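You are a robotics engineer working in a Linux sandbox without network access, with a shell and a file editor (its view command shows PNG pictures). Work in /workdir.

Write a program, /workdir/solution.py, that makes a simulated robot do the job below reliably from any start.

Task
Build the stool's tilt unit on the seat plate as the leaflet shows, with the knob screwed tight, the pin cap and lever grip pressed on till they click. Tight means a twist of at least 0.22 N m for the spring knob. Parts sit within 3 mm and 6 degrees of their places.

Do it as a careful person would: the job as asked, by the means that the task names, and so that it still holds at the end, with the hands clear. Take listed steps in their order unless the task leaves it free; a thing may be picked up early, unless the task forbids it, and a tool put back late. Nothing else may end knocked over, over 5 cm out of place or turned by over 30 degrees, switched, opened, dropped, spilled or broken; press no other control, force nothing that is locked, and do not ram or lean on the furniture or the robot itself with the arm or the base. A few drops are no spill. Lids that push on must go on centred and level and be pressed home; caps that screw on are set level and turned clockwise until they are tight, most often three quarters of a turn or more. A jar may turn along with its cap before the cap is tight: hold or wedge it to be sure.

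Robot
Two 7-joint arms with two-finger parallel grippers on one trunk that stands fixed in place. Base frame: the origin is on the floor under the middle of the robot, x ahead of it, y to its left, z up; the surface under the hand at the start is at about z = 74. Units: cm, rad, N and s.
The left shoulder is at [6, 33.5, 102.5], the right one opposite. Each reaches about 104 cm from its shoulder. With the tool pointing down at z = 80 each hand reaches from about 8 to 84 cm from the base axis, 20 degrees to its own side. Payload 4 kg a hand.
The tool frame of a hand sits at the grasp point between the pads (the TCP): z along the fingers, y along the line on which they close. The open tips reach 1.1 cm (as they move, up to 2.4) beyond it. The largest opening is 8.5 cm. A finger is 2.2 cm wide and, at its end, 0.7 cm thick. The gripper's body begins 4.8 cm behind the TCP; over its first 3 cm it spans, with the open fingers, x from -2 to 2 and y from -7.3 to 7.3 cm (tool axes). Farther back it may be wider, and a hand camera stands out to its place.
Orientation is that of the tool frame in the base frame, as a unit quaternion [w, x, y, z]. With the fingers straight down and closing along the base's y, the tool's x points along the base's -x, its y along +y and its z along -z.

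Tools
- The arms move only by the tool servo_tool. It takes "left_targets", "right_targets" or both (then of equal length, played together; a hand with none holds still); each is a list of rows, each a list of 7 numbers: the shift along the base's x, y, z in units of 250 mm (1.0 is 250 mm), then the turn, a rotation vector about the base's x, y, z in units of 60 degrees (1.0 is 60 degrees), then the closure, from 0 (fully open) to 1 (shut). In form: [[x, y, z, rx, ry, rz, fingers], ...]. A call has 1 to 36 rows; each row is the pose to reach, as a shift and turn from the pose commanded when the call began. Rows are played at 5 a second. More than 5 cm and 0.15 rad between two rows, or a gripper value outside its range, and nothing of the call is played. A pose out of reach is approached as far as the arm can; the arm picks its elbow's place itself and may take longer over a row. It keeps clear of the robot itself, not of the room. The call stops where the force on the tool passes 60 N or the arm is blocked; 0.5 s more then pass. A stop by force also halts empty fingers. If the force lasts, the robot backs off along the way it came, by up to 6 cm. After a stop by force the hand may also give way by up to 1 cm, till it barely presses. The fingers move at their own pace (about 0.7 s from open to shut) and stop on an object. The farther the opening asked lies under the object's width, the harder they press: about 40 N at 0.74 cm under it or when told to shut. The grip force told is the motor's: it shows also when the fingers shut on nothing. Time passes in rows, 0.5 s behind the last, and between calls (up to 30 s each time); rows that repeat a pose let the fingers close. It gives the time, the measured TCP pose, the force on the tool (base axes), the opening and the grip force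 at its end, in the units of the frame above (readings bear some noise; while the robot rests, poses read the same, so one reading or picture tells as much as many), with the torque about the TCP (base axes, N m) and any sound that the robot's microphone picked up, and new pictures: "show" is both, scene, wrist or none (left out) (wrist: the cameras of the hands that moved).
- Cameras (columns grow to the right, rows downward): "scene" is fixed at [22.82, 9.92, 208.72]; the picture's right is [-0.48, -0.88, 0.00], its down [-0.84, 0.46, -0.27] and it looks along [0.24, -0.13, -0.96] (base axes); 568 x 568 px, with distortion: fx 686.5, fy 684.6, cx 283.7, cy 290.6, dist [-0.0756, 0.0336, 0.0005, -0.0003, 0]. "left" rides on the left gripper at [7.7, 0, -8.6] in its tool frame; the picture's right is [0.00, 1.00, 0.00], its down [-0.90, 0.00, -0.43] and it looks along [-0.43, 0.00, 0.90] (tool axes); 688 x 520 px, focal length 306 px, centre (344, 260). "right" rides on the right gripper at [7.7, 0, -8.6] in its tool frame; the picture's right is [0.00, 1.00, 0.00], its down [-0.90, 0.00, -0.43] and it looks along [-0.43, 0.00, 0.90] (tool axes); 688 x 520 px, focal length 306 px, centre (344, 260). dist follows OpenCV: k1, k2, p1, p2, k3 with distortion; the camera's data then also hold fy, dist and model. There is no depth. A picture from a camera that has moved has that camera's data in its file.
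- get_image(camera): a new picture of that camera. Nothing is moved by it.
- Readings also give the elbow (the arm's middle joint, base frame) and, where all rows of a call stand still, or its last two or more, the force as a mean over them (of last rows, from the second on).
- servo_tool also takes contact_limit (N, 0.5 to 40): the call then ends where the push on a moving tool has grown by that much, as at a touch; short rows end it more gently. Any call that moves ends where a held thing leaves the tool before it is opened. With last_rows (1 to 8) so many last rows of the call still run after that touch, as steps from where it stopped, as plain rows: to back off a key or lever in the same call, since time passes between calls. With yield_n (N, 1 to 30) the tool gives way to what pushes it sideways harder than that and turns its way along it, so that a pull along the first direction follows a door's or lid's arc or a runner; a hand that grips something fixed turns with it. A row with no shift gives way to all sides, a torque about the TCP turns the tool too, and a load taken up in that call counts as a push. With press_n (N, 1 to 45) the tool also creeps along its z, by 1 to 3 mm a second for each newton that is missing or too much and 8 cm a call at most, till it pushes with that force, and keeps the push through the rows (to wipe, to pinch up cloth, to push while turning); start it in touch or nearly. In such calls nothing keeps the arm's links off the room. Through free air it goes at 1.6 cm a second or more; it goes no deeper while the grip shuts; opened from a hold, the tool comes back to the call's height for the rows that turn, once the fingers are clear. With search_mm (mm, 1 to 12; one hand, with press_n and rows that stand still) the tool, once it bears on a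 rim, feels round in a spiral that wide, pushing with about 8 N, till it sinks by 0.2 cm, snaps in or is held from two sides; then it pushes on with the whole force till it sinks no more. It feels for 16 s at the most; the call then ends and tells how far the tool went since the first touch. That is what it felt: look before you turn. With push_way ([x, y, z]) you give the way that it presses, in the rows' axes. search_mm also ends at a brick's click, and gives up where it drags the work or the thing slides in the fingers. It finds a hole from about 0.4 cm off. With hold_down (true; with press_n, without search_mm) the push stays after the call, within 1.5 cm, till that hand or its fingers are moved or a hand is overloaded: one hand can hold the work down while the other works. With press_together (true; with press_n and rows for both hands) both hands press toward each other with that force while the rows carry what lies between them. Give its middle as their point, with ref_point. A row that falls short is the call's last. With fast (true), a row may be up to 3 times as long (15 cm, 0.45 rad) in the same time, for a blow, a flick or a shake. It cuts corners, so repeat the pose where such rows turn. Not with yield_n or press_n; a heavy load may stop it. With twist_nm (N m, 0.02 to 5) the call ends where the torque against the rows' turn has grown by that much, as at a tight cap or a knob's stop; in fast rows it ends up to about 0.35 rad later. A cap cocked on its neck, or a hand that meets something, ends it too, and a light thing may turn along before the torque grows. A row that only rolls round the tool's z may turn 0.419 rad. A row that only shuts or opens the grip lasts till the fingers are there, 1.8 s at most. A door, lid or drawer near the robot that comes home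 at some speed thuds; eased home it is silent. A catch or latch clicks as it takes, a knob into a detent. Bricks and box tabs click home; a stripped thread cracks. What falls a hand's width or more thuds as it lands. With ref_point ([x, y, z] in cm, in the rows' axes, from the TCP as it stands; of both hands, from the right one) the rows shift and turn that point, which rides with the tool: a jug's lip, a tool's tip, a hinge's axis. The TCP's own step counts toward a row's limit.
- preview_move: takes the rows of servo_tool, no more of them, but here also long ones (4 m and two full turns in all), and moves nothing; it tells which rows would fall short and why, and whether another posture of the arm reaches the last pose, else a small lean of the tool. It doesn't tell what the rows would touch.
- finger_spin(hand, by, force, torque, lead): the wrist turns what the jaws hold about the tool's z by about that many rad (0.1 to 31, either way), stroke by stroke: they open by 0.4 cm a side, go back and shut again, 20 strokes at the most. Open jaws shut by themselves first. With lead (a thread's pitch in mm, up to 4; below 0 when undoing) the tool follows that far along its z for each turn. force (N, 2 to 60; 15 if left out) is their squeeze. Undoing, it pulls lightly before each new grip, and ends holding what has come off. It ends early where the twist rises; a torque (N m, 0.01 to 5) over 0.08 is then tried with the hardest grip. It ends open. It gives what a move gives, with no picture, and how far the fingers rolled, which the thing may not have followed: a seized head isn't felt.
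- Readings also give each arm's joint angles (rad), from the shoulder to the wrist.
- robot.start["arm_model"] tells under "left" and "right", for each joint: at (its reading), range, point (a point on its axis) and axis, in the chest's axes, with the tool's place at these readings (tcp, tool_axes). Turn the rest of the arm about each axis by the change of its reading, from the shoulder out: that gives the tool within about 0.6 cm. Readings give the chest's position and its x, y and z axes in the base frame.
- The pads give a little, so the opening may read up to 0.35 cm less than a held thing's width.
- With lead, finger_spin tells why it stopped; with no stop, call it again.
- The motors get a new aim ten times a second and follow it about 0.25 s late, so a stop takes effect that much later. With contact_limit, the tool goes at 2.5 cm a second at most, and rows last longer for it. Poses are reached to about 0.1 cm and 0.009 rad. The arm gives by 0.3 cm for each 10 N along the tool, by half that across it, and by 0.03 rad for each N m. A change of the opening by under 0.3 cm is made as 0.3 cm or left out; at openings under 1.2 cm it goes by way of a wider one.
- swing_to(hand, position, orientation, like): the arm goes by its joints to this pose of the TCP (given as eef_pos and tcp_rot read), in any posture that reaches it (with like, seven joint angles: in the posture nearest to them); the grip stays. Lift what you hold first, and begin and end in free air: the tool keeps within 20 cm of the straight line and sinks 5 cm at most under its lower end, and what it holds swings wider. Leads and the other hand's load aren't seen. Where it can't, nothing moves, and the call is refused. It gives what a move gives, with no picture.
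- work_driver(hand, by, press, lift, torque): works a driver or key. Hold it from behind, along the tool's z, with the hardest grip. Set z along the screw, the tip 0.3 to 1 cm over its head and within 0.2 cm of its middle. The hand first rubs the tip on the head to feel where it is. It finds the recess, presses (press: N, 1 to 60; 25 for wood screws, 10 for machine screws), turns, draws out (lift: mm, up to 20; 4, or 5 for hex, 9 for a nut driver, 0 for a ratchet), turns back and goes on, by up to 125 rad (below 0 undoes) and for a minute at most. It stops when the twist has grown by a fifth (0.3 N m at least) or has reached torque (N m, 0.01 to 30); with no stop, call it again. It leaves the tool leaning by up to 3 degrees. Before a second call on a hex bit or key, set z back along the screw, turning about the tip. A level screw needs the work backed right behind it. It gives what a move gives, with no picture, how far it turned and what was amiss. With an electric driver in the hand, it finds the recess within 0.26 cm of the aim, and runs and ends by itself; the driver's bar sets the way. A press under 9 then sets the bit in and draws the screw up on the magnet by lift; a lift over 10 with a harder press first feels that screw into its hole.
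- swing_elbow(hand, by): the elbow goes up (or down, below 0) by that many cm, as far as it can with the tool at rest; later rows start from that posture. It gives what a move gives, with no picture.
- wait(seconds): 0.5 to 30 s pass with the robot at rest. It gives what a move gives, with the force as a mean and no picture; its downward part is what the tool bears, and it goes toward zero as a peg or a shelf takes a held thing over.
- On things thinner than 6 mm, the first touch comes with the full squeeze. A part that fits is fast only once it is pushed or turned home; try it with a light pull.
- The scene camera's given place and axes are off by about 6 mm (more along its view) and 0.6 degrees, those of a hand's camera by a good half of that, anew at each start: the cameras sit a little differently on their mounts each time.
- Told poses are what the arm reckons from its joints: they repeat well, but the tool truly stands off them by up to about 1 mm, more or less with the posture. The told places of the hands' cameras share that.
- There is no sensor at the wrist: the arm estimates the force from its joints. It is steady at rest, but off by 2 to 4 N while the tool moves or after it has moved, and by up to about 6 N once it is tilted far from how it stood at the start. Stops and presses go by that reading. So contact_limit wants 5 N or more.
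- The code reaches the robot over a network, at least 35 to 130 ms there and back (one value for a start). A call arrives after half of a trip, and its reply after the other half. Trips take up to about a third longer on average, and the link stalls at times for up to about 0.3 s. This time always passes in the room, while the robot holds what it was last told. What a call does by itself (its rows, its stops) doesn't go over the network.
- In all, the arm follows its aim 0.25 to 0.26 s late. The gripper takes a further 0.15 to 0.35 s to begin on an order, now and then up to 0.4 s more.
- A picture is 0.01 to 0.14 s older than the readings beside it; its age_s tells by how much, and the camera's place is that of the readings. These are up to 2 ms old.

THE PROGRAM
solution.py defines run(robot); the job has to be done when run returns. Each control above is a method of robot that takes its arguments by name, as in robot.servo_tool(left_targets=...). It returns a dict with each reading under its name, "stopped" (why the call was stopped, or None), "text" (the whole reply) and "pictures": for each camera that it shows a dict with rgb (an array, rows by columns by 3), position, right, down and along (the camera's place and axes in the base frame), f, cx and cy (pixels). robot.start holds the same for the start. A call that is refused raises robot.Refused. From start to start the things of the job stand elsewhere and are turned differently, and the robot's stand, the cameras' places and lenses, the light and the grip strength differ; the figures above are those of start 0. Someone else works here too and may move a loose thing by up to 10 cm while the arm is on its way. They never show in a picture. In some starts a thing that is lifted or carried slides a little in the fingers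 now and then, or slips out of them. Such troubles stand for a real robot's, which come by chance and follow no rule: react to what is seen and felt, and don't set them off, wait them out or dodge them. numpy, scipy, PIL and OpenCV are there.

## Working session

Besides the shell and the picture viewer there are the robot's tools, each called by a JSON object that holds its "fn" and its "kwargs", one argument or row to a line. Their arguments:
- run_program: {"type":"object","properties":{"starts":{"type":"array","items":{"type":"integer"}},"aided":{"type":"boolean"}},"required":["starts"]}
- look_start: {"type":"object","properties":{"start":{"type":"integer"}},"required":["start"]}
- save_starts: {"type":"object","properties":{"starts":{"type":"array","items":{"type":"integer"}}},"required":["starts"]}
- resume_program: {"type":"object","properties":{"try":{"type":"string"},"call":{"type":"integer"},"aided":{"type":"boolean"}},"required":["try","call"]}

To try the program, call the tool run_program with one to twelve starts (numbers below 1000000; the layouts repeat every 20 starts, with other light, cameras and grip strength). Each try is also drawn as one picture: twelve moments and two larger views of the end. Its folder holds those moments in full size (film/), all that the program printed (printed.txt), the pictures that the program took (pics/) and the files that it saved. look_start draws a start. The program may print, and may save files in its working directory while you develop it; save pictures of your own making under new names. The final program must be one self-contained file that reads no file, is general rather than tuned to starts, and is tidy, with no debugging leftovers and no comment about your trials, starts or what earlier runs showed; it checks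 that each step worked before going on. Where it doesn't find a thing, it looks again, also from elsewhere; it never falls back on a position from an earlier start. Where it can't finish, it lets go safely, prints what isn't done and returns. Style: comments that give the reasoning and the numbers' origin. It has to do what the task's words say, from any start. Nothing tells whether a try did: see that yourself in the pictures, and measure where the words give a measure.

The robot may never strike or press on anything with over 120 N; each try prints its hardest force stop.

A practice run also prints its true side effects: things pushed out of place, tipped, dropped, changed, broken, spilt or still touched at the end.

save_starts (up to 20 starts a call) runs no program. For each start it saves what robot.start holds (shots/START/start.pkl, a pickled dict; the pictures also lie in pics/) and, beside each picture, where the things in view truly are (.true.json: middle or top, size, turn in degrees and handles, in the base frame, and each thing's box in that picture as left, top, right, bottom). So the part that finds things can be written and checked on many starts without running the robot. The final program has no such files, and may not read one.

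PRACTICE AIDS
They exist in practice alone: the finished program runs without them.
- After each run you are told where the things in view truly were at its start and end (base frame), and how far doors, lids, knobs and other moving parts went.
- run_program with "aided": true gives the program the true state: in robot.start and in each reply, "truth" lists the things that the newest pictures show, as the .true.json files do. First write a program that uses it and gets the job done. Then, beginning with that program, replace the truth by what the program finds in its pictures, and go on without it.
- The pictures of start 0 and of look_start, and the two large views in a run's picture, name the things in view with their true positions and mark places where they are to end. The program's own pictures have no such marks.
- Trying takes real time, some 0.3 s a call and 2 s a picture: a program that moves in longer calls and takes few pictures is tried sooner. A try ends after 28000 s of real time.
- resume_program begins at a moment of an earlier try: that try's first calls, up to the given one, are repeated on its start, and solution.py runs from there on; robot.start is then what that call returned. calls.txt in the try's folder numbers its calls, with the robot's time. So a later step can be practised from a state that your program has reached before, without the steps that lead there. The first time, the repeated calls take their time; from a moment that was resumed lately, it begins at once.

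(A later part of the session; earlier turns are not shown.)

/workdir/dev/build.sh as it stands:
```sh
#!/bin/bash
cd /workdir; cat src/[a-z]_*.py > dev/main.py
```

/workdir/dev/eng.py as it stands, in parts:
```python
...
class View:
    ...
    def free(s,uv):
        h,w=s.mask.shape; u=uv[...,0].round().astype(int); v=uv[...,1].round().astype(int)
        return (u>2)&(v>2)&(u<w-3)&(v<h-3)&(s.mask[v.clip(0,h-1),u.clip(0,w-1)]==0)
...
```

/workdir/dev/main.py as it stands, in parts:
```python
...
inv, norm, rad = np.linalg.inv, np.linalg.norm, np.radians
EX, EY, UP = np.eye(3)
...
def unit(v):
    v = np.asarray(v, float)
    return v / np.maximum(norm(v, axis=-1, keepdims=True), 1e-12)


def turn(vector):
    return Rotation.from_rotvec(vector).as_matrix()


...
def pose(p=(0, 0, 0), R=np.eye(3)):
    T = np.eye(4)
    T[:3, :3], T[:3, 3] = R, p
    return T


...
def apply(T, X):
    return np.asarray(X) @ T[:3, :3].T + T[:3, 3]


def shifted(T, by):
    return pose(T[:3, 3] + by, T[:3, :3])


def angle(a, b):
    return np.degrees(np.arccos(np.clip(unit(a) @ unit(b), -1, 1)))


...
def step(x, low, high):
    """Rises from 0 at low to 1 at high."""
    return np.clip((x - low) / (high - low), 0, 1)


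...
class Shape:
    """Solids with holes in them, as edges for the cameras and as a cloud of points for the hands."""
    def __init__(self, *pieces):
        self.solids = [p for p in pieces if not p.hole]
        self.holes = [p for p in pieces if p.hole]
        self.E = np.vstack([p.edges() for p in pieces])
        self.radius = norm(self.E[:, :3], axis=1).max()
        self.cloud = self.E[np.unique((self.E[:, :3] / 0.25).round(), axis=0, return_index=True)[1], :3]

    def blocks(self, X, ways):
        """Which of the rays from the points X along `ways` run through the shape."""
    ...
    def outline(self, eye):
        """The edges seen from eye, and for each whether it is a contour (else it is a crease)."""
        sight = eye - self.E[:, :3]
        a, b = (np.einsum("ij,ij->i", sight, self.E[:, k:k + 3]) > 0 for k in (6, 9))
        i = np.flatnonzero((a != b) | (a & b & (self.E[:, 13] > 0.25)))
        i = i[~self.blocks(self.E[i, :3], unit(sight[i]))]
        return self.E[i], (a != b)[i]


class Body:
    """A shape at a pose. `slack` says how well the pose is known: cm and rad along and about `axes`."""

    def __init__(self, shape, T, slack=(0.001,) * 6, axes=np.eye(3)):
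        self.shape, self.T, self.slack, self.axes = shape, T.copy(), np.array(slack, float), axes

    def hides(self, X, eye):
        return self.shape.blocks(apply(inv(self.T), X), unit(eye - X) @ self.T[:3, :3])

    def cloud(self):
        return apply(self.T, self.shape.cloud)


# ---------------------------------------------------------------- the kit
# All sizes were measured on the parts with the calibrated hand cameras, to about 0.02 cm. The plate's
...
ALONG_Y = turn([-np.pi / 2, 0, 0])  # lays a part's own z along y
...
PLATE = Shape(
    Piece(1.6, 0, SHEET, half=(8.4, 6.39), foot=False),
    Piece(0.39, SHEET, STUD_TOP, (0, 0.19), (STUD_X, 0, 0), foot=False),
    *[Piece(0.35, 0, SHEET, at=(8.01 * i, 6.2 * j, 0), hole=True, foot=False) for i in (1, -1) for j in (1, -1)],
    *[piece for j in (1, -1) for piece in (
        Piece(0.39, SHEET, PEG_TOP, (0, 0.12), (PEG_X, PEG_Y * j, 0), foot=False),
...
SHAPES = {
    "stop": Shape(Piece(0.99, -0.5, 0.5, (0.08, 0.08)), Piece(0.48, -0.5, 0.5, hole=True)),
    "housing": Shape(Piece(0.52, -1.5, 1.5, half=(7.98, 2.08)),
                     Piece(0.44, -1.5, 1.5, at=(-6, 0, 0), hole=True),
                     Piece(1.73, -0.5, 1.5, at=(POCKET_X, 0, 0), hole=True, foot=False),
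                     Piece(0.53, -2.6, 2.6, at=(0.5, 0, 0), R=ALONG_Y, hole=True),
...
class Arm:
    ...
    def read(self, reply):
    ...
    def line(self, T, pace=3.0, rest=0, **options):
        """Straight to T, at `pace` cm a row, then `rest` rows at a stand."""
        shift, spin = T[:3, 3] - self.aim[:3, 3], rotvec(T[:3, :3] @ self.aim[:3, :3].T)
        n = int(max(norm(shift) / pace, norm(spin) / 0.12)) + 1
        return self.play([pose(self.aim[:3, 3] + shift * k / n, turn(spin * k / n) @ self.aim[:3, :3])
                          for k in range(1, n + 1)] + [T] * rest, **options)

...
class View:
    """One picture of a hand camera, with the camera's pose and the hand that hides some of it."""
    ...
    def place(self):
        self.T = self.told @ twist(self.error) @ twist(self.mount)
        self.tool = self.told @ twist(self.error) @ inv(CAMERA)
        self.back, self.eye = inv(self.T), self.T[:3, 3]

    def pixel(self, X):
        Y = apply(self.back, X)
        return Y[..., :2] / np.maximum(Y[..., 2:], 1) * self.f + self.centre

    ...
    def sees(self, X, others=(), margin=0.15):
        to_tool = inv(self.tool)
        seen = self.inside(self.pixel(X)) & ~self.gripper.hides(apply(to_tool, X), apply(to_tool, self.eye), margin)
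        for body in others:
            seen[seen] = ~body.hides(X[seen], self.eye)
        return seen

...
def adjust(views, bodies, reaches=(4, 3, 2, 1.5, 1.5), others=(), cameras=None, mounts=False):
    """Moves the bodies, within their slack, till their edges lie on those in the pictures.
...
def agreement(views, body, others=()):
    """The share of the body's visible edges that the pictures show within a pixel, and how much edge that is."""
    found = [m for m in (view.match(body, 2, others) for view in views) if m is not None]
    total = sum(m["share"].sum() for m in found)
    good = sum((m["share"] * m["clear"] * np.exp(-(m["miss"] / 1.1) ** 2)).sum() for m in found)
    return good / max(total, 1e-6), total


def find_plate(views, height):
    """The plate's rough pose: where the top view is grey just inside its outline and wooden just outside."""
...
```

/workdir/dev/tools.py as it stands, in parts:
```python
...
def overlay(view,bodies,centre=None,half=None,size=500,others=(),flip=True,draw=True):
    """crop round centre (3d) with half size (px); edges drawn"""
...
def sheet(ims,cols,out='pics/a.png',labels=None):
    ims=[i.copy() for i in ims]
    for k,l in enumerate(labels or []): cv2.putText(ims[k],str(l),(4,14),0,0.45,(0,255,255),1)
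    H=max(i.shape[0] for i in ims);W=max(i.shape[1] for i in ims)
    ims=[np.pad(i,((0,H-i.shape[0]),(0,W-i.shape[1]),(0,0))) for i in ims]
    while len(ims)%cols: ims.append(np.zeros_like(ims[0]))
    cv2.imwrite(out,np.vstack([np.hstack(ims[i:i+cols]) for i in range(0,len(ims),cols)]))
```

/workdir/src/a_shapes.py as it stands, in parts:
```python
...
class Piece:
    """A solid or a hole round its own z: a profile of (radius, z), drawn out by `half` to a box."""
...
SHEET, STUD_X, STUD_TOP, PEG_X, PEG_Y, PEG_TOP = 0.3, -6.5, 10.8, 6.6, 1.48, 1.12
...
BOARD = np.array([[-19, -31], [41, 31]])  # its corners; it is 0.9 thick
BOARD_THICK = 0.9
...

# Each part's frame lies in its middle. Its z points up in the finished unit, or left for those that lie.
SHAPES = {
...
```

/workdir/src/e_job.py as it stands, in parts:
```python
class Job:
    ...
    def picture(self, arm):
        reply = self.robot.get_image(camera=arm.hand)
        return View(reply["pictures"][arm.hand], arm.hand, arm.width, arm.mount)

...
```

```bash
cd /workdir; cat >> dev/tools.py <<'E'
import json,glob,os,re
NAMES={'rubber stop':'stop','rocker housing':'housing','pivot pin':'pin','lift sleeve':'sleeve','spring seat':'seat','coil spring':'spring','spring disc':'disc','lever rod':'rod','pin cap':'cap','spring knob':'knob','lever grip':'grip'}
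def truth(start):
    out=[]
    for f in glob.glob(f'/workdir/shots/{start%20}/pics/*.true.json'):
        for t in json.load(open(f))['things']:
            if t['name'] in NAMES and not any(o['centre']==t['centre'] for o in out): out.append(dict(t,kind=NAMES[t['name']]))
    return out
def survey(d):
    raws,touch=pickle.load(open(d+'/survey.pkl','rb'))
    c=d+'/cal.pkl'
    if not os.path.exists(c):
        mounts={h:np.zeros(6) for h in M.HANDS}
        views=[M.View(p,h,w,mounts[h]) for p,h,w in raws]
        plate=M.Body(M.Shape(M.PLATE.solids[0]), M.find_plate(views[:1], 75.2), (1, 1, 0.3, 1e-4, 1e-4, 0.05))
        M.adjust(views[:1], [plate], (12, 8, 6, 4, 3, 2), cameras=M.MOUNT_SLACK)
        plate.T[2, 3], plate.slack[2] = touch, 0.001
        M.adjust(views, [plate], (20, 16, 12, 8, 6, 4, 3), cameras=M.ARM_SLACK, mounts=True)
        plate.shape = M.PLATE
        M.adjust(views, [plate], (4, 3, 2, 2, 1.5, 1.5), cameras=M.ARM_SLACK, mounts=True)
        pickle.dump((mounts,[v.error for v in views],plate.T),open(c,'wb'))
    mounts,errors,T=pickle.load(open(c,'rb'))
    views=[M.View(p,h,w,mounts[h]) for p,h,w in raws]
    for v,e in zip(views,errors): v.error=e; v.place()
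    return views,M.Body(M.PLATE,T),int(d.split('start')[-1])
SURVEYS=sorted(glob.glob('/workdir/runs/01[01]_start*'))
E
cat > t7.py <<'E'
import sys; sys.path.insert(0,'dev')
from tools import *
from main import *
S={}
ims=[]
for d in SURVEYS:
    views,plate,st=survey(d)
    g=np.stack(np.meshgrid(np.arange(-18,21,1.5),np.arange(-30,31,1.5),0),-1).reshape(-1,3); g=g[(abs(g[:,0])>12)|(abs(g[:,1])>10)]
    G=apply(plate.T,g)
    woods=[]
    for v in views:
        seen=v.sees(G,margin=0.5); L=np.log(v.smooth+6)
        samp=lambda X: cv2.remap(L,v.pixel(X)[None].astype('f4'),None,cv2.INTER_LINEAR)[0]
        wood=np.median(samp(G[seen]),0); woods.append(np.exp(wood)-6)
        S.setdefault('wood',[]).append(samp(G[seen])[::10]-wood)
        for name,X in (('table',[[-21.5,y,-.9] for y in range(-25,25,4)]+[[x,-34,-.9] for x in range(-15,20,4)]),('plate',[[x,y,.3] for x in(-8,-4,4,8) for y in (-6,6)]),('shirt',[[x,y,2] for x in(-2,4,8) for y in (-44,-48)])):
            X=apply(plate.T,X); X=X[v.sees(X,margin=.5)]
            if len(X): S.setdefault(name,[]).append(samp(X)-wood)
        for t in truth(st):
            k=t['kind']
            if t['tilt'] not in (0,90) or (t['tilt']==90 and k not in('pin','rod','cap','grip')): continue
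            R=ALONG_Y if t['tilt']==90 else turn([0,0,rad(t['yaw']+90)])
            b=Body(SHAPES[k],pose(np.array(t['centre'])+[0,0,.08],R))
            if not v.sees(b.cloud()[::5],margin=.5).all(): continue
            uv=v.pixel(b.cloud()); m=np.zeros(L.shape[:2],'u1'); cv2.fillConvexPoly(m,cv2.convexHull(uv.round().astype('i4')),1); m=cv2.erode(m,np.ones((5,5)))
            if m.sum()>5: p=L[m>0]-wood; S.setdefault(k,[]).append(p[np.random.randint(len(p),size=40)])
    print(st,np.round(woods[1]),np.round(woods[4]),np.round(woods[6]),np.round(woods[9]))
for k,v in S.items():
    p=np.vstack(v); f=np.c_[p[:,1],p[:,0]-p[:,1],p[:,2]-p[:,1]]
    print(k.ljust(8),*[np.percentile(f[:,i],[5,25,50,75,95]).round(2) for i in range(3)])
    im=np.zeros((300,600,3),'u1')
    for l,a,b in f:
        cv2.circle(im,(int(100+a*120),int(150-b*70)),1,(255,255,255),-1); cv2.circle(im,(int(520+l*80),int(150-b*70)),1,(255,255,255),-1)
    cv2.line(im,(0,150),(600,150),(0,0,255));cv2.line(im,(100,0),(100,300),(0,0,255));cv2.line(im,(520,0),(520,300),(0,0,255))
    ims.append(im)
sheet(ims,3,labels=list(S))
E
python t7.py
```

```text
23 [182. 162. 119.] [192. 171. 127.] [168. 151. 112.] [176. 157. 117.]
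28 [136. 117.  87.] [163. 142. 106.] [159. 139. 102.] [157. 136. 100.]
35 [148. 132. 100.] [174. 155. 119.] [171. 152. 113.] [153. 136.  99.]
20 [123. 111.  87.] [132. 120.  93.] [146. 128.  96.] [141. 122.  92.]
24 [151. 133. 100.] [162. 143. 108.] [168. 149. 115.] [161. 143. 109.]
27 [164. 131.  87.] [182. 149. 100.] [166. 134.  89.] [160. 129.  86.]
29 [141. 120.  86.] [150. 129.  91.] [146. 126.  90.] [138. 118.  86.]
31 [140. 123.  91.] [161. 143. 106.] [161. 139. 101.] [153. 131.  96.]
33 [173. 142. 101.] [193. 159. 115.] [163. 134.  92.] [165. 136.  93.]
34 [151. 129.  94.] [175. 150. 111.] [150. 131.  97.] [149. 128.  93.]
36 [138. 122.  90.] [145. 128.  94.] [175. 155. 116.] [170. 150. 112.]
38 [173. 147. 105.] [197. 169. 122.] [194. 170. 123.] [172. 151. 108.]
wood     [-1.05 -0.11  0.    0.07  0.14] [-0.12 -0.01  0.    0.01  0.02] [-0.02 -0.01  0.    0.01  0.28]
table    [-0.14 -0.    0.07  0.13  0.18] [-0.15 -0.14 -0.13 -0.13 -0.12] [0.24 0.24 0.25 0.25 0.26]
plate    [-0.93 -0.57 -0.19  0.16  0.44] [-0.18 -0.16 -0.14 -0.08 -0.03] [0.11 0.2  0.3  0.32 0.34]
stop     [-2.23 -1.45 -1.04 -0.86 -0.56] [0.48 0.72 0.84 0.93 1.19] [-0.06  0.11  0.18  0.21  0.24]
sleeve   [-1.58 -0.98 -0.57 -0.25  0.19] [-0.14 -0.1  -0.03 -0.01  0.02] [-0.01  0.04  0.09  0.22  0.29]
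seat     [-0.42  0.09  0.23  0.33  0.44] [-0.12 -0.12 -0.11 -0.11 -0.09] [0.19 0.22 0.23 0.24 0.25]
spring   [-1.49 -0.95 -0.58 -0.21  0.15] [0.02 0.05 0.08 0.1  0.15] [-1.1  -0.83 -0.65 -0.5  -0.08]
rod      [-0.4  -0.05  0.12  0.26  0.42] [-0.16 -0.14 -0.13 -0.1  -0.04] [0.14 0.26 0.29 0.31 0.34]
cap      [-2.62 -1.26 -0.56 -0.38 -0.18] [-0.53 -0.47 -0.41 -0.35 -0.26] [0.58 0.66 0.72 0.76 0.89]
grip     [-1.48 -1.12 -0.95 -0.75 -0.41] [-0.14 -0.13 -0.12 -0.1  -0.04] [0.16 0.26 0.28 0.3  0.31]
housing  [-2.35 -1.25 -1.15 -1.09 -0.94] [-0.19 -0.17 -0.16 -0.14 -0.02] [0.1  0.33 0.35 0.36 0.38]
pin      [-0.62 -0.42 -0.3  -0.09  0.21] [0.03 0.08 0.09 0.12 0.16] [-0.7  -0.57 -0.5  -0.4  -0.11]
disc     [-0.12  0.06  0.1   0.13  0.17] [-0.16 -0.15 -0.15 -0.14 -0.06] [0.17 0.3  0.31 0.32 0.33]
shirt    [-1.12 -0.71 -0.53 -0.44 -0.34] [0.34 0.42 0.44 0.46 0.51] [-0.33 -0.31 -0.29 -0.17 -0.04]
knob     [-1.66 -1.28 -1.   -0.92 -0.68] [-0.15 -0.13 -0.11 -0.08  0.01] [0.08 0.23 0.28 0.31 0.33]
```

View /workdir/pics/a.png

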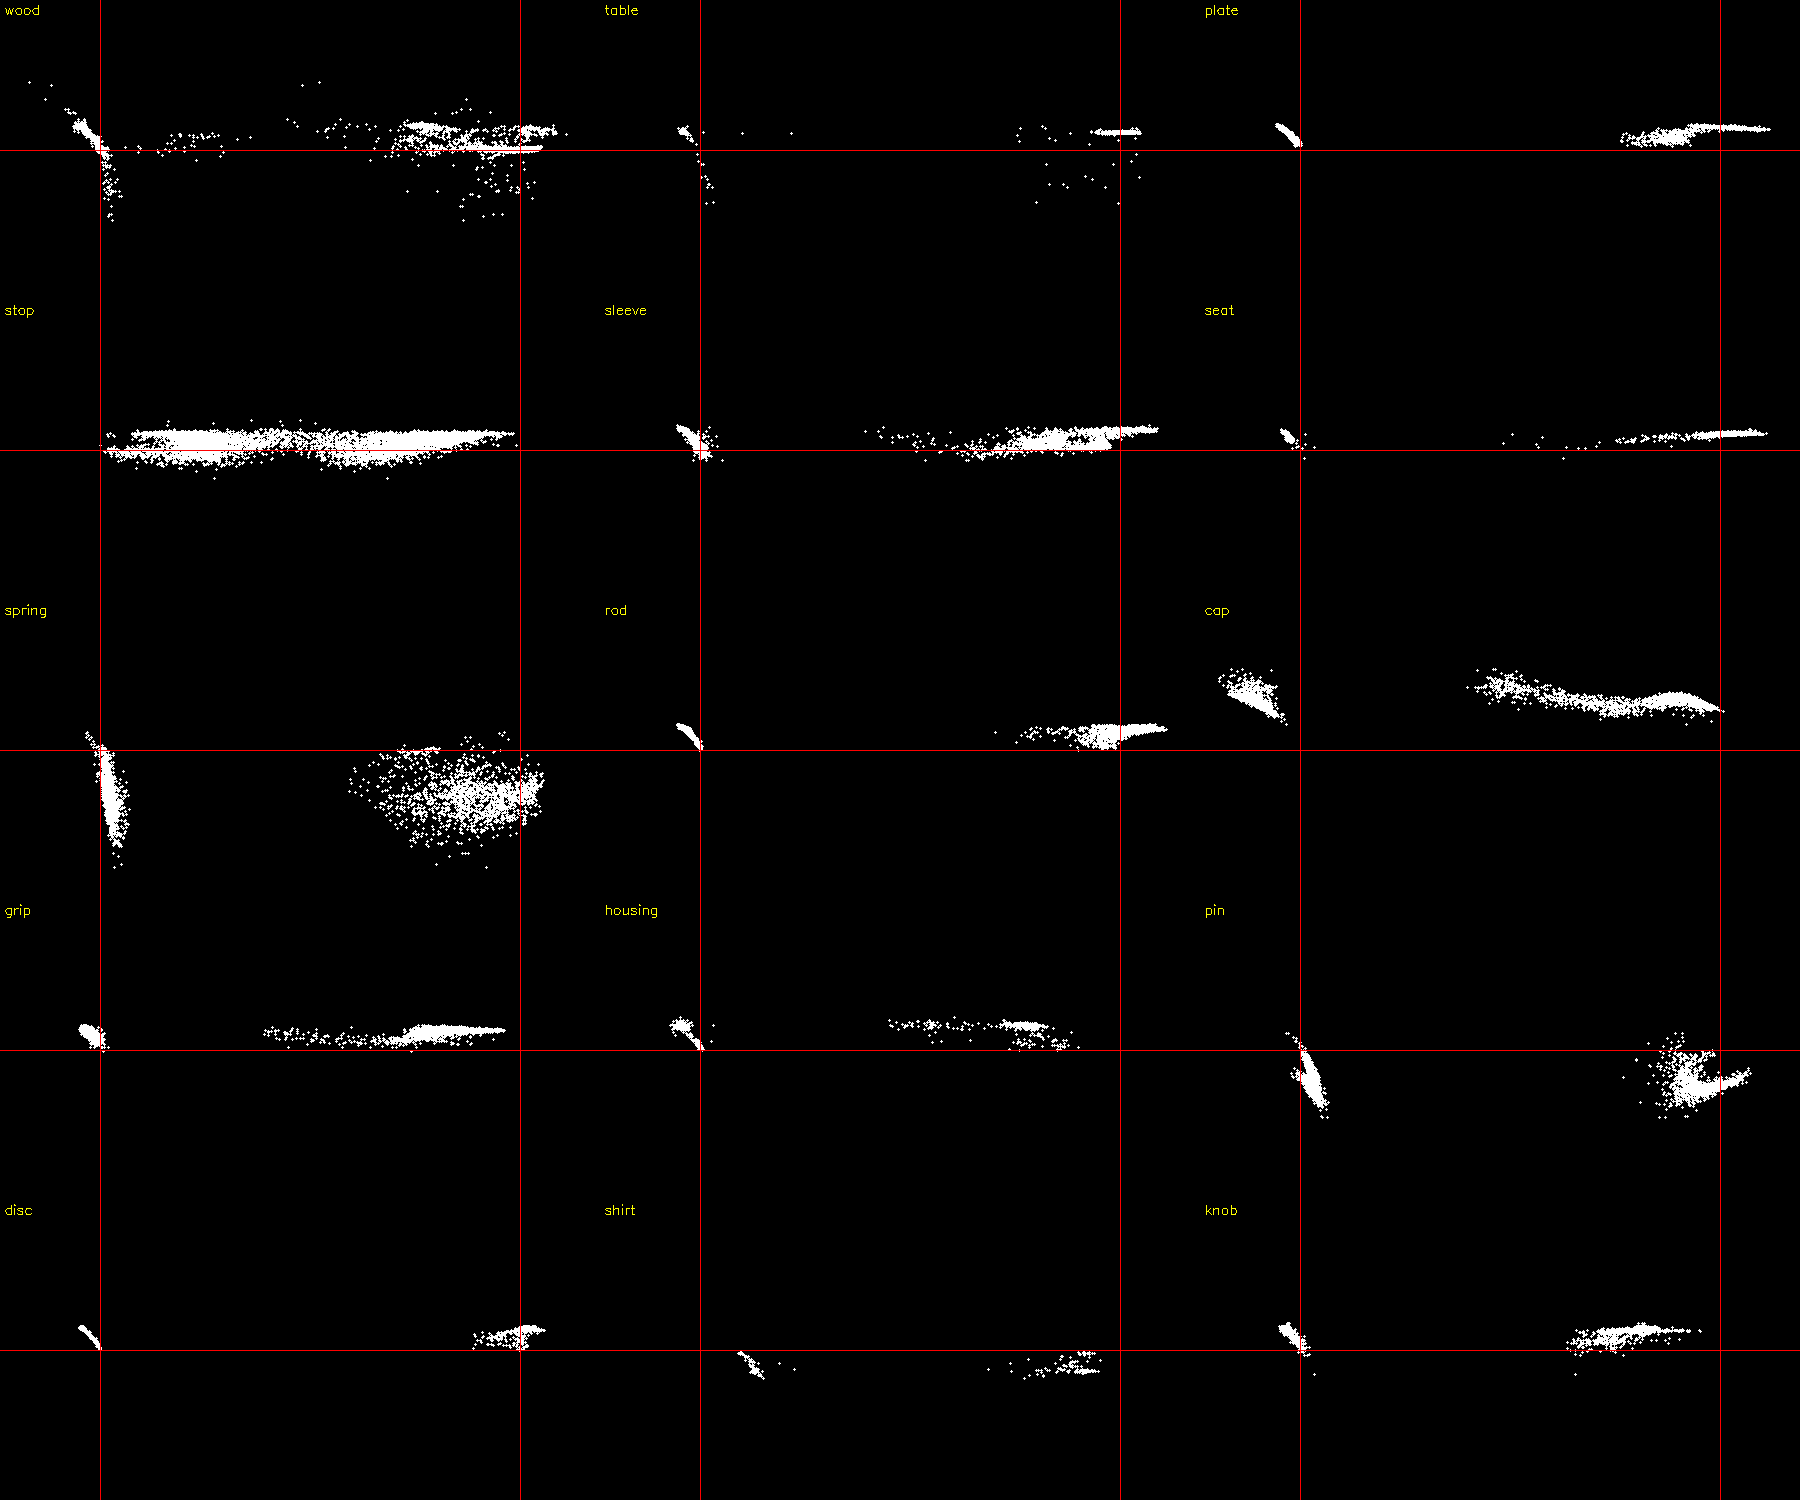

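```bash
cd /workdir; cat > src/d_find.py <<'E'


# ---------------------------------------------------------------- finding the parts

def plane(plate, x, y, z, cell):
    """A level grid of points; the ranges and the height count in the plate's frame."""
    return apply(plate.T, np.stack(np.meshgrid(np.arange(*x, cell), np.arange(*y, cell), z, indexing="ij"), -1)[:, :, 0])


def sample(image, uv):
    return cv2.remap(image, uv.astype("f4"), None, cv2.INTER_LINEAR)


def paints(view, plate):
    """Maps, from 0 to 1, of where each paint shows. Colours are taken against the board's wood in the
    same picture, which removes the light and the camera's cast; the limits lie between the paints."""
    colour = np.log(view.smooth + 6)
    X = plane(plate, (-18, 21), (-30, 31), 0, 1.0).reshape(-1, 3)
    X = X[view.sees(X, margin=0.5) & (abs(X - plate.T[:3, 3])[:, :2] > [11, 9]).any(1)]
    pixels = sample(colour, view.pixel(X)[None])[0] if len(X) > 20 else colour[::8, ::8].reshape(-1, 3)
    pixels = pixels[np.argsort(pixels[:, 2] - pixels[:, 0])]
    r, light, b = np.moveaxis(colour - np.median(pixels[len(pixels) // 10:len(pixels) // 2], 0), 2, 0).astype("f4")
    red, blue = r - light, b - light
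    plain = step(red, 0.25, 0.1) * step(blue, -0.2, -0.05) * step(blue, 0.6, 0.45)
    grey = plain * step(blue, 0.05, 0.17)
    return {"red": step(red, 0.3, 0.55) * step(blue, -0.2, -0.05), "blue": step(blue, 0.42, 0.58),
            "yellow": step(blue, -0.12, -0.3) * step(red, 0.32, 0.2),
            "black": plain * step(light, -0.4, -0.7) * np.maximum(grey, step(light, -0.9, -1.3)),
            "pale": grey * step(light, -0.7, -0.3), "mirror": np.maximum(grey, plain * step(light, -0.2, -0.55))}


PAINT = dict(stop="red", cap="blue", spring="yellow", pin="yellow", housing="black", knob="black", grip="black",
             seat="pale", disc="pale", rod="pale", sleeve="mirror")
EITHER_WAY_UP = ("stop", "sleeve", "spring", "disc")


def clues(view, plate, kind, at):
    """Four maps at about 10 pixels a cm near `at`: the edges (as cos and sin of twice their angle), the
    part's paint, and what the fingers leave free. Also the scale against the picture."""
    level = int(np.clip(round(2 * np.log2(view.f[0] / max(apply(view.back, at)[2], 5) / 10)), 0, 3))
    if "paints" not in view.maps:
        view.maps["paints"] = paints(view, plate)
        v, u = np.mgrid[2:view.rgb.shape[0]:4, 2:view.rgb.shape[1]:4]
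        rays = np.dstack([(np.dstack([u, v]) - view.centre) / view.f, np.ones(u.shape)]).reshape(-1, 3)
        view.maps["free"] = view.sees(apply(view.T, rays * 20), margin=0.25).reshape(u.shape).astype("f4")
    if (level, PAINT[kind]) not in view.maps:
        scale = 2 ** (-level / 2)
        small = cv2.resize(view.smooth, None, fx=scale, fy=scale, interpolation=cv2.INTER_AREA)
        fit = lambda image: cv2.resize(image, small.shape[1::-1], interpolation=cv2.INTER_AREA)
        dx, dy = (cv2.Sobel(small, -1, *order, scale=1 / 8) for order in ((1, 0), (0, 1)))
        edges = np.dstack([(dx * dx - dy * dy).sum(2), 2 * (dx * dy).sum(2)])
        edges = cv2.GaussianBlur(edges / ((dx * dx + dy * dy).sum(2, keepdims=True) + 9 ** 2), (0, 0), 0.9)
        maps = np.dstack([edges, fit(view.maps["paints"][PAINT[kind]]), np.ones(small.shape[:2], "f4")])
        view.maps[level, PAINT[kind]] = np.pad(maps * fit(view.maps["free"])[..., None], ((1, 1), (1, 1), (0, 0))), scale
    return view.maps[level, PAINT[kind]]


def template_scores(views, plate, kind, T, shifts):
    """How well the part at T, moved by each of the shifts, fits the pictures' edges and paint."""
    shape, centre = SHAPES[kind], T[:3, 3]
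    edge, paint, weight, count = np.zeros((4, len(shifts)))
    for view in views:
        maps, scale = clues(view, plate, kind, centre)
        points, share, inner = shape.sketch(apply(inv(T), view.eye))
        X = apply(T, np.vstack([points[:, :3], points[:, :3] + 0.01 * points[:, 3:], inner]))
        uv, n = (view.pixel(X) + 0.5) * scale + 0.5, len(points)
        tx, ty = unit(uv[n:2 * n] - uv[:n]).T
        moved = (view.pixel(centre + shifts) - view.pixel(centre)) * scale
        got = sample(maps, np.vstack([uv[:n], uv[2 * n:]]).astype("f4") + moved[:, None].astype("f4"))
        edge += got[:, :n, 0] @ (share * (ty * ty - tx * tx)) - got[:, :n, 1] @ (share * 2 * tx * ty)
        weight += got[:, :n, 3] @ share
        paint += got[:, n:, 2].mean(1)
        count += got[:, n:, 3].mean(1)
    return edge / (weight + 0.15) * (0.15 + paint / (count + 0.1))


def attitudes(kind):
    """The ways in which a part may lie, so finely spaced that its rim moves by about 0.7 cm between them."""
    radius = SHAPES[kind].radius
    yaws = lambda tilt: np.linspace(0, 2 * np.pi, int(max(1, 2 * np.pi * max(radius, 1.7) * tilt / 0.7)), endpoint=False)
    if kind == "housing":
        return [turn(yaw * UP) @ turn(roll * EX) for yaw in yaws(1) for roll in rad([0, 90, 180, 270])]
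    tilts = [90] if radius > 4 else np.arange(0, 91 if kind in EITHER_WAY_UP else 181, 22.5)
    return [turn(yaw * UP) @ turn(tilt * EY) for tilt in rad(tilts) for yaw in yaws(np.sin(tilt))]


def lattice(*ranges):
    return np.stack(np.meshgrid(*ranges, indexing="ij"), -1).reshape(-1, len(ranges))


def best_views(views, X, count):
    """The nearest of the pictures that show most of these points."""
    merit = [view.sees(X).mean() / norm(view.eye - X.mean(0)) for view in views]
    return [views[i] for i in np.argsort(merit)[::-1][:count] if merit[i] > 0]


def quality(views, plate, part, others):
    """From 0 to 1: are the part's edges there, and does it show its paint? Under 0.35 it isn't that part."""
    edges, amount = agreement(views, part, others)
    painted = []
    for view in views:
        clues(view, plate, part.kind, part.T[:3, 3])
        X = apply(part.T, part.shape.sketch(apply(inv(part.T), view.eye))[2])
        X = X[view.sees(X, [b for b in others if b is not part])]
        if len(X):
            painted.extend(sample(view.maps["paints"][PAINT[part.kind]], view.pixel(X)[None])[0])
    return edges * step(amount, 0, 12) * step(np.mean(painted or 0), 0.1, 0.65)


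def find(views, plate, kind, others):
    """The part of this kind that fits the pictures best, and its quality; `others` are known already.

    Its paint, seen from above, tells where it may be. There its outline is tried in every attitude, and
    the best few of those are fitted.
    """
    shape, cell = SHAPES[kind], 0.4
    grid = plane(plate, (-27, 24), (-48, 40), min(-shape.cloud[:, 2].min(), 1.5) if shape.radius < 4 else 1.6, cell)
    total, count = np.zeros((2, *grid.shape[:2]), "f4")
    for view in views:
        maps, scale = clues(view, plate, kind, apply(view.T, [0, 0, 30]))
        got = sample(maps, (view.pixel(grid) + 0.5) * scale + 0.5)
        total += got[..., 2] * (0.6 + np.minimum(2 * norm(got[..., :2], axis=2), 0.4))
        count += got[..., 3]
    top = total / (count + 0.2)
    cells = lambda X: (apply(inv(plate.T), X)[:, 1::-1] - apply(inv(plate.T), grid[0, 0])[1::-1]) / cell
    for body in others:
        if body is not plate:
            cv2.fillConvexPoly(top, cv2.convexHull(cells(body.cloud()).round().astype("i4")), 0)
    guesses = []
    for R in attitudes(kind):
        X, half = shape.cloud @ R.T, int(shape.radius / cell) + 5
        inside = np.zeros((2 * half + 1,) * 2, "f4")
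        cv2.fillConvexPoly(inside, cv2.convexHull(((X @ plate.T[:3, :3])[:, 1::-1] / cell + half).round().astype("i4")), 1)
        around = cv2.dilate(inside, np.ones((7, 7))) - inside
        fit = cv2.filter2D(top, -1, inside / inside.sum() - 0.8 * around / around.sum())
        peaks = np.flatnonzero((fit == cv2.dilate(fit, np.ones((9, 9)))) & (fit > 0.05))
        for i in peaks[np.argsort(-fit.flat[peaks])[:4]]:
            guesses.append((fit.flat[i], pose([*grid.reshape(-1, 3)[i, :2], plate.T[2, 3] - X[:, 2].min()], R)))
    # It may lie on the table, on the board's edge, on the board, or up to 1.3 higher on a rest.
    shifts = lattice(np.arange(-0.8, 0.9, 0.2), np.arange(-0.8, 0.9, 0.2), [-0.9, -0.45, 0, 0.5, 1, 1.3])
    tried, chosen = [], {}
    for _, T in sorted(guesses, key=lambda g: -g[0])[:60 if shape.radius > 4 else 300]:
        spot = tuple((T[:2, 3] / 2).round())
        if spot not in chosen:
            chosen[spot] = best_views(views, T[:3, 3] + lattice(*[[-1, 1]] * 3) * [1.5, 1.5, 0.5], 5)
        scores = template_scores(chosen[spot], plate, kind, T, shifts)
        tried.append((scores.max(), shifted(T, shifts[scores.argmax()]), chosen[spot]))
    best, fitted = (None, 0), []
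    for _, T, seen in sorted(tried, key=lambda t: -t[0]):
        if len(fitted) < 6 and all(norm(T[:3, 3] - F[:3, 3]) > 1.5 or angle(T[:3, 2], F[:3, 2]) > 30
                                   or kind == "housing" and angle(T[:3, 0], F[:3, 0]) > 30 for F in fitted):
            fitted.append(T)
            part = Part(kind, T, (0.4, 0.4, 0.4, 0.25, 0.25, 0.25))
            adjust(seen, [part], (5, 4, 3, 2.5, 2, 1.5), others)
            best = max(best, (part, quality(seen, plate, part, others)), key=lambda b: b[1])
    return best
E
python - <<'E'
s=open('/workdir/src/a_shapes.py').read()
s=s.replace('''        return self.E[i], (a != b)[i]

''','''        return self.E[i], (a != b)[i]

    def sketch(self, eye):
        """A coarse outline, kept for like views: 48 points with tangents, their shares, and points inside."""
        key = tuple((unit(eye) * 8).round())
        if key not in self.sketches:
            way = unit(key)
            E, contour = self.outline(25 * way)
            share = np.cumsum(E[:, 12] * norm(np.cross(E[:, 3:6], way), axis=1) * np.where(contour, 1, 0.5))
            E = E[np.searchsorted(share, (np.arange(48) + 0.5) / 48 * share[-1])]
            side = unit(np.cross(way, [0.3, 0.5, 0.8]))
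            X = (E[:, None, :3] + 0.25 * np.array([side, -side, np.cross(way, side), np.cross(side, way)])).reshape(-1, 3)
            X = X[self.blocks(X - 20 * way, np.tile(way, (len(X), 1)))]
            self.sketches[key] = E[:, :6], np.full(48, 1 / 48), X[::len(X) // 24 + 1] if len(X) else np.zeros((1, 3))
        return self.sketches[key]

''')
s=s.replace('''        self.radius = norm(self.E[:, :3], axis=1).max()
''','''        self.radius, self.sketches = norm(self.E[:, :3], axis=1).max(), {}
''')
s+='''

class Part(Body):
    def __init__(self, kind, T, slack=(0.001,) * 6):
        super().__init__(SHAPES[kind], T, slack)
        self.kind = kind
'''
open('/workdir/src/a_shapes.py','w').write(s)
E
mv src/e_job.py src/g_job.py; dev/build.sh
cat > t8.py <<'E'
import sys; sys.path.insert(0,'dev')
from tools import *
from main import *
import time
ims=[];lab=[]
for d in SURVEYS:
    if len(sys.argv)>1 and d.split('start')[-1] not in sys.argv[1:]: continue
    views,plate,st=survey(d)
    tr=truth(st); others=[plate]; line=''; t0=time.time()
    for kind in ['housing','stop','stop','stop','cap','spring','pin','knob','grip','seat','disc','rod','sleeve']:
        p,q=find(views,plate,kind,others)
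        if p is None: line+=f' {kind}:NONE'; continue
        others.append(p)
        t=min((t for t in tr if t['kind']==kind),key=lambda t:norm(p.T[:3,3]-t['centre']))
        e=norm(p.T[:3,3]-t['centre']-[0,0,.08]); tilt=angle(p.T[:3,2],UP); tt=t['tilt']
        if kind in EITHER_WAY_UP: tilt=min(tilt,180-tilt); tt=min(tt,180-tt)
        bad=e>0.25 or abs(tilt-tt)>6 or (kind in('pin','rod','cap','grip') and p.T[1,2]<0.99)
        line+=f" {kind}:{q:.2f}"+(f"[e{e:.2f} t{tilt:.0f}/{tt} y{p.T[1,2]:.1f}]" if bad else '')
        if bad:
            for v in best_views(views,p.cloud()[::9],2): ims.append(overlay(v,[p],size=220,half=1.6*p.shape.radius*306/28)); lab.append(f'{st} {kind} {q:.2f}')
    print(st,f'{time.time()-t0:.0f}s',line,flush=True)
if ims: sheet(ims[:48],8,labels=lab[:48])
E
python t8.py 23 24 27 35
```

```text
23 24s  housing:0.83 stop:0.83 stop:0.73 stop:0.71 cap:0.67 spring:0.63[e0.25 t2/0 y-0.0] pin:0.75 knob:0.76 grip:0.82 seat:0.80 disc:0.81 rod:0.78[e35.08 t92/90 y1.0] sleeve:0.49[e0.63 t17/0 y-0.3]
35 20s  housing:0.79[e0.14 t180/0 y0.0] stop:0.80 stop:0.74 stop:0.67[e0.15 t54/42 y0.8] cap:0.60 spring:0.68 pin:0.62 knob:0.76 grip:0.81 seat:0.76 disc:0.76 rod:0.75[e35.01 t90/90 y1.0] sleeve:0.42[e40.12 t47/0 y-0.0]
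24 21s  housing:0.81[e0.20 t180/0 y0.0] stop:0.79 stop:0.73 stop:0.79 cap:0.61[e0.32 t99/90 y-1.0] spring:0.71 pin:0.71 knob:0.68[e0.19 t11/0 y-0.1] grip:0.76 seat:0.77 disc:0.79 rod:0.78[e35.88 t91/90 y-1.0] sleeve:0.41[e7.84 t84/0 y-1.0]
27 22s  housing:0.78 stop:0.79 stop:0.75 stop:0.70 cap:0.62 spring:0.65 pin:0.69 knob:0.71 grip:0.77 seat:0.79 disc:0.77 rod:0.72[e35.20 t92/90 y1.0] sleeve:0.47[e45.30 t46/0 y0.0]
```

View /workdir/pics/a.png

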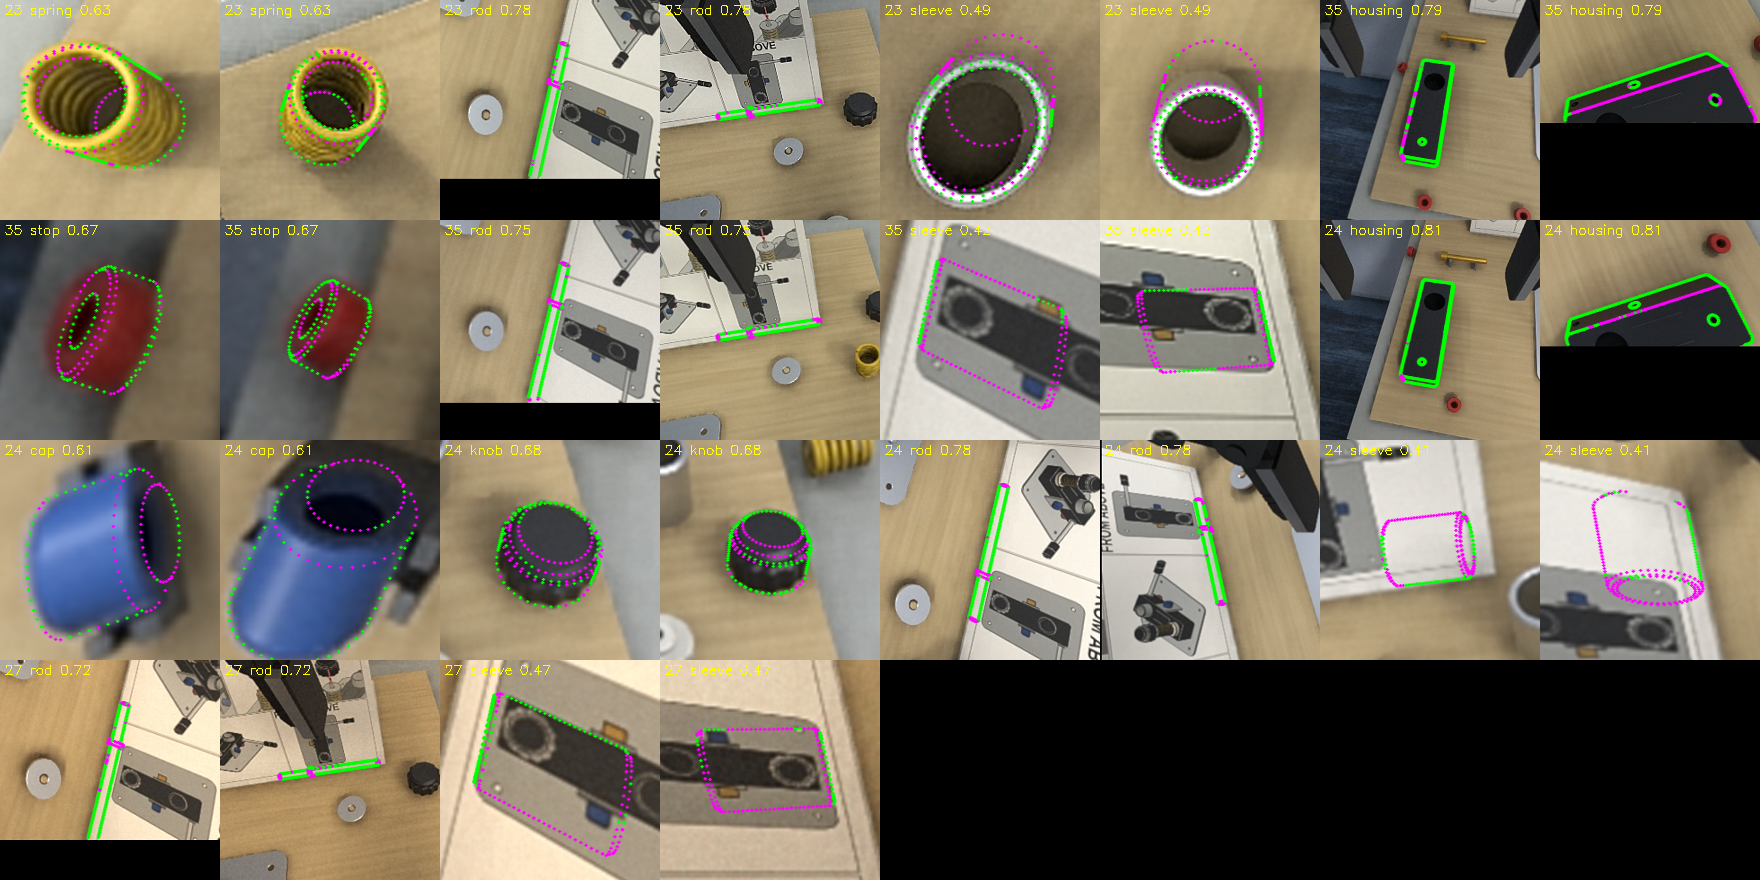

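```bash
cd /workdir; python - <<'E'
s=open('src/a_shapes.py').read()
s=s.replace('''# Each part's frame lies in its middle.''','''LEAFLET = Shape(Piece(0.1, 0, 32, at=(22.4, 0, 0), R=turn([0, rad(31), 0]), half=(0.2, 23.2)))

# Each part's frame lies in its middle.''')
open('src/a_shapes.py','w').write(s)
s=open('src/d_find.py').read()
i=s.index('def find(')
s=s[:i]+'''def ground(plate, X):
    """The height of what lies under these points: the table, the board or the plate's sheet."""
    Y = apply(inv(plate.T), X)[..., :2]
    on_board, on_plate = ((Y > BOARD[0]) & (Y < BOARD[1])).all(-1), (abs(Y) < [10, 8]).all(-1)
    return plate.T[2, 3] + BOARD_THICK * (on_board - 1.0) + SHEET * on_plate


def is_level(T):
    return min(abs(T[2, 2]), 1 - abs(T[2, 2])) < 0.003 or SHAPES and False


def oddness(plate, kind, T):
    """A handicap for a slanting part: a small one across an edge, a large one on even ground."""
    if abs(np.sin(2 * rad(angle(T[:3, 2], UP)))) < 0.15:
        return 0
    return 0.02 if np.ptp(ground(plate, apply(T, 1.2 * SHAPES[kind].cloud))) else 0.15


def fitted(views, plate, kind, T, others, reaches=(5, 4, 3, 2.5, 2, 1.5)):
    """The part fitted from T on. One that stands or lies level stays so; a long one may slope a little."""
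    tilt = 0.25 if oddness(plate, kind, T) else 0.02 if SHAPES[kind].radius > 4 else 0.001
    part = Part(kind, T, (0.4, 0.4, 0.4, tilt, tilt, 0.25))
    adjust(views, [part], reaches, others)
    return part


def right_way_round(views, plate, part, others):
    """Of a part and its twins turned end for end, the one that explains the most edge. Where the pictures
    can't tell, it lies as it is supplied: the way round in which it goes into the unit."""
    def merit(twin):
        share, amount = agreement(views, twin, others)
        return (share - 0.3) * amount * (1.15 if twin.T[2, 2] > 0.5 or twin.T[2, 2] > -0.5 and twin.T[1, 2] > 0.9 else 1)
    axes = () if part.kind in EITHER_WAY_UP else np.eye(3) if part.kind == "housing" else [EX]
    return max([part] + [fitted(views, plate, part.kind, part.T @ pose(R=turn(np.pi * axis)), others) for axis in axes], key=merit)


def find(views, plate, kind, others):
    """The part of this kind that fits the pictures best, and its quality; `others` are known already.

    Its paint, seen from above, tells where it may be. There its outline is tried in every attitude, and
    the best few of those are fitted.
    """
    shape, cell = SHAPES[kind], 0.4
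    grid = plane(plate, (-27, 36), (-48, 40), min(-shape.cloud[:, 2].min(), 1.5) if shape.radius < 4 else 1.6, cell)
    total, count = np.zeros((2, *grid.shape[:2]), "f4")
    for view in views:
        maps, scale = clues(view, plate, kind, apply(view.T, [0, 0, 30]))
        got = sample(maps, (view.pixel(grid) + 0.5) * scale + 0.5)
        total += got[..., 2] * (0.6 + np.minimum(2 * norm(got[..., :2], axis=2), 0.4))
        count += got[..., 3]
    top = total / (count + 0.2)
    outline = lambda X: cv2.convexHull(((X @ plate.T[:3, :3])[:, 1::-1] / cell).round().astype("i4"))
    for body in others:
        if body is not plate:
            cv2.fillConvexPoly(top, outline(body.cloud() - grid[0, 0]), 0)
    guesses = []
    for R in attitudes(kind):
        X, half = shape.cloud @ R.T, int(shape.radius / cell) + 5
        inside = cv2.fillConvexPoly(np.zeros((2 * half + 1,) * 2, "f4"), outline(X) + half, 1)
        around = cv2.dilate(inside, np.ones((7, 7))) - inside
        fit = cv2.filter2D(top, -1, inside / inside.sum() - 0.8 * around / around.sum())
        peaks = np.flatnonzero((fit == cv2.dilate(fit, np.ones((9, 9)))) & (fit > 0.05))
        for i in peaks[np.argsort(-fit.flat[peaks])[:5]]:
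            T = pose([*grid.reshape(-1, 3)[i, :2], plate.T[2, 3] - X[:, 2].min()], R)
            guesses.append((fit.flat[i] * (1 - 4 * oddness(plate, kind, T)), T))
    # It may lie on the table, on the board's edge, on the board, or up to 1.3 higher on a rest.
    shifts = lattice(np.arange(-0.8, 0.9, 0.2), np.arange(-0.8, 0.9, 0.2), [-0.9, -0.45, 0, 0.5, 1, 1.3])
    tried, chosen = [], {}
    for _, T in sorted(guesses, key=lambda g: -g[0])[:40 if shape.radius > 4 else 200]:
        spot = tuple((T[:2, 3] / 2).round())
        if spot not in chosen:
            chosen[spot] = best_views(views, T[:3, 3] + lattice(*[[-1, 1]] * 3) * [1.5, 1.5, 0.5], 5)
        scores = template_scores(chosen[spot], plate, kind, T, shifts)
        tried.append((scores.max() * (1 - 2 * oddness(plate, kind, T)), shifted(T, shifts[scores.argmax()]), chosen[spot]))
    fits = []
    for _, T, seen in sorted(tried, key=lambda t: -t[0]):
        if len(fits) < 5 and all(norm(T[:3, 3] - F[:3, 3]) > 1.5 or abs(T[:3, 2] @ F[:3, 2]) < 0.95 for _, F, _, _ in fits):
            part = fitted(seen, plate, kind, T, others)
            fits.append((quality(seen, plate, part, others) - oddness(plate, kind, part.T), T, part, seen))
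    if not fits:
        return None, 0
    score, _, part, seen = max(fits, key=lambda f: f[0])
    return right_way_round(seen, plate, part, others), score
'''
s=s.replace('''def is_level(T):
    return min(abs(T[2, 2]), 1 - abs(T[2, 2])) < 0.003 or SHAPES and False


''','')
open('src/d_find.py','w').write(s)
E
dev/build.sh; sed -i 's/others=\[plate\]/others=[plate,Body(LEAFLET,plate.T)]/' t8.py
(python t8.py 23 24 27 35 28 20 > /tmp/a.txt; cp pics/a.png pics/b.png) & sleep 1; sed 's/sheet(ims\[:48\],8,/sheet(ims[:48],8,"pics\/c.png",/' t8.py > /tmp/t8b.py; OMP_NUM_THREADS=1 python /tmp/t8b.py 29 31 33 34 36 38; wait; cat /tmp/a.txt
```

```text
29 28s  housing:0.83 stop:0.80 stop:0.77 stop:0.77 cap:0.63 spring:0.60[e0.31 t90/90 y1.0] pin:0.75 knob:0.61 grip:0.75 seat:0.79 disc:0.79 rod:0.75[e35.07 t90/90 y1.0] sleeve:0.39[e47.44 t90/0 y1.0]
31 23s  housing:0.81 stop:0.83 stop:0.82 stop:0.82 cap:0.64 spring:0.61 pin:0.71 knob:0.75 grip:0.82 seat:0.78 disc:0.77 rod:0.81[e35.60 t90/90 y1.0] sleeve:0.40[e22.99 t90/0 y1.0]
33 22s  housing:0.78 stop:0.81 stop:0.78 stop:0.80 cap:0.67 spring:0.63 pin:0.74 knob:0.70 grip:0.76 seat:0.76 disc:0.76 rod:0.78[e35.19 t92/90 y1.0] sleeve:0.38[e38.96 t90/0 y-1.0]
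34 21s  housing:0.78 stop:0.79 stop:0.78 stop:0.70 cap:0.57 spring:0.59[e0.30 t0/0 y-0.0] pin:0.69 knob:0.67[e0.31 t13/0 y0.1] grip:0.73 seat:0.74 disc:0.78 rod:0.71[e35.06 t90/90 y1.0] sleeve:0.39[e53.03 t90/0 y-1.0]
36 21s  housing:0.76 stop:0.80 stop:0.77 stop:0.64[e0.12 t28/15 y0.5] cap:0.55 spring:0.65 pin:0.59 knob:0.58[e0.45 t13/22 y-0.2] grip:0.79 seat:0.66 disc:0.77 rod:0.72[e35.14 t89/90 y1.0] sleeve:0.39[e46.75 t90/0 y1.0]
38 20s  housing:0.82 stop:0.81 stop:0.76 stop:0.73 cap:0.65 spring:0.67 pin:0.77 knob:0.73[e0.23 t9/0 y0.0] grip:0.68 seat:0.77 disc:0.79 rod:0.76[e35.05 t90/90 y1.0] sleeve:0.33[e48.15 t90/0 y-1.0]
23 27s  housing:0.83 stop:0.82 stop:0.71 stop:0.73 cap:0.66 spring:0.59[e0.30 t0/0 y-0.0] pin:0.75 knob:0.71 grip:0.81 seat:0.79 disc:0.80 rod:0.78[e35.05 t92/90 y1.0] sleeve:0.32[e30.18 t90/0 y-1.0]
28 23s  housing:0.73 stop:0.80 stop:0.78 stop:0.74 cap:0.61 spring:0.62 pin:0.65 knob:0.65[e0.20 t14/0 y0.1] grip:0.78 seat:0.65[e0.63 t154/28 y0.4] disc:0.73 rod:0.76[e37.05 t89/90 y1.0] sleeve:0.38[e22.82 t90/0 y1.0]
35 21s  housing:0.79 stop:0.80 stop:0.74 stop:0.74 cap:0.61 spring:0.68 pin:0.62 knob:0.71 grip:0.73 seat:0.59 disc:0.76 rod:0.75[e35.01 t90/90 y1.0] sleeve:0.29[e41.06 t90/0 y-1.0]
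20 21s  housing:0.74 stop:0.79 stop:0.72 stop:0.69 cap:0.55 spring:0.61 pin:0.61 knob:0.62 grip:0.73 seat:0.66 disc:0.76 rod:0.73[e35.89 t90/90 y1.0] sleeve:0.33[e38.80 t90/0 y1.0]
24 20s  housing:0.81 stop:0.78 stop:0.79 stop:0.78 cap:0.61 spring:0.70 pin:0.71 knob:0.67[e0.18 t12/0 y-0.1] grip:0.76 seat:0.76 disc:0.79 rod:0.77[e35.92 t89/90 y1.0] sleeve:0.37[e7.34 t90/0 y1.0]
27 20s  housing:0.78 stop:0.79 stop:0.75 stop:0.71 cap:0.61 spring:0.64 pin:0.69 knob:0.65 grip:0.77 seat:0.77 disc:0.77 rod:0.71[e39.13 t90/90 y1.0] sleeve:0.34[e46.15 t90/0 y0.9]
```

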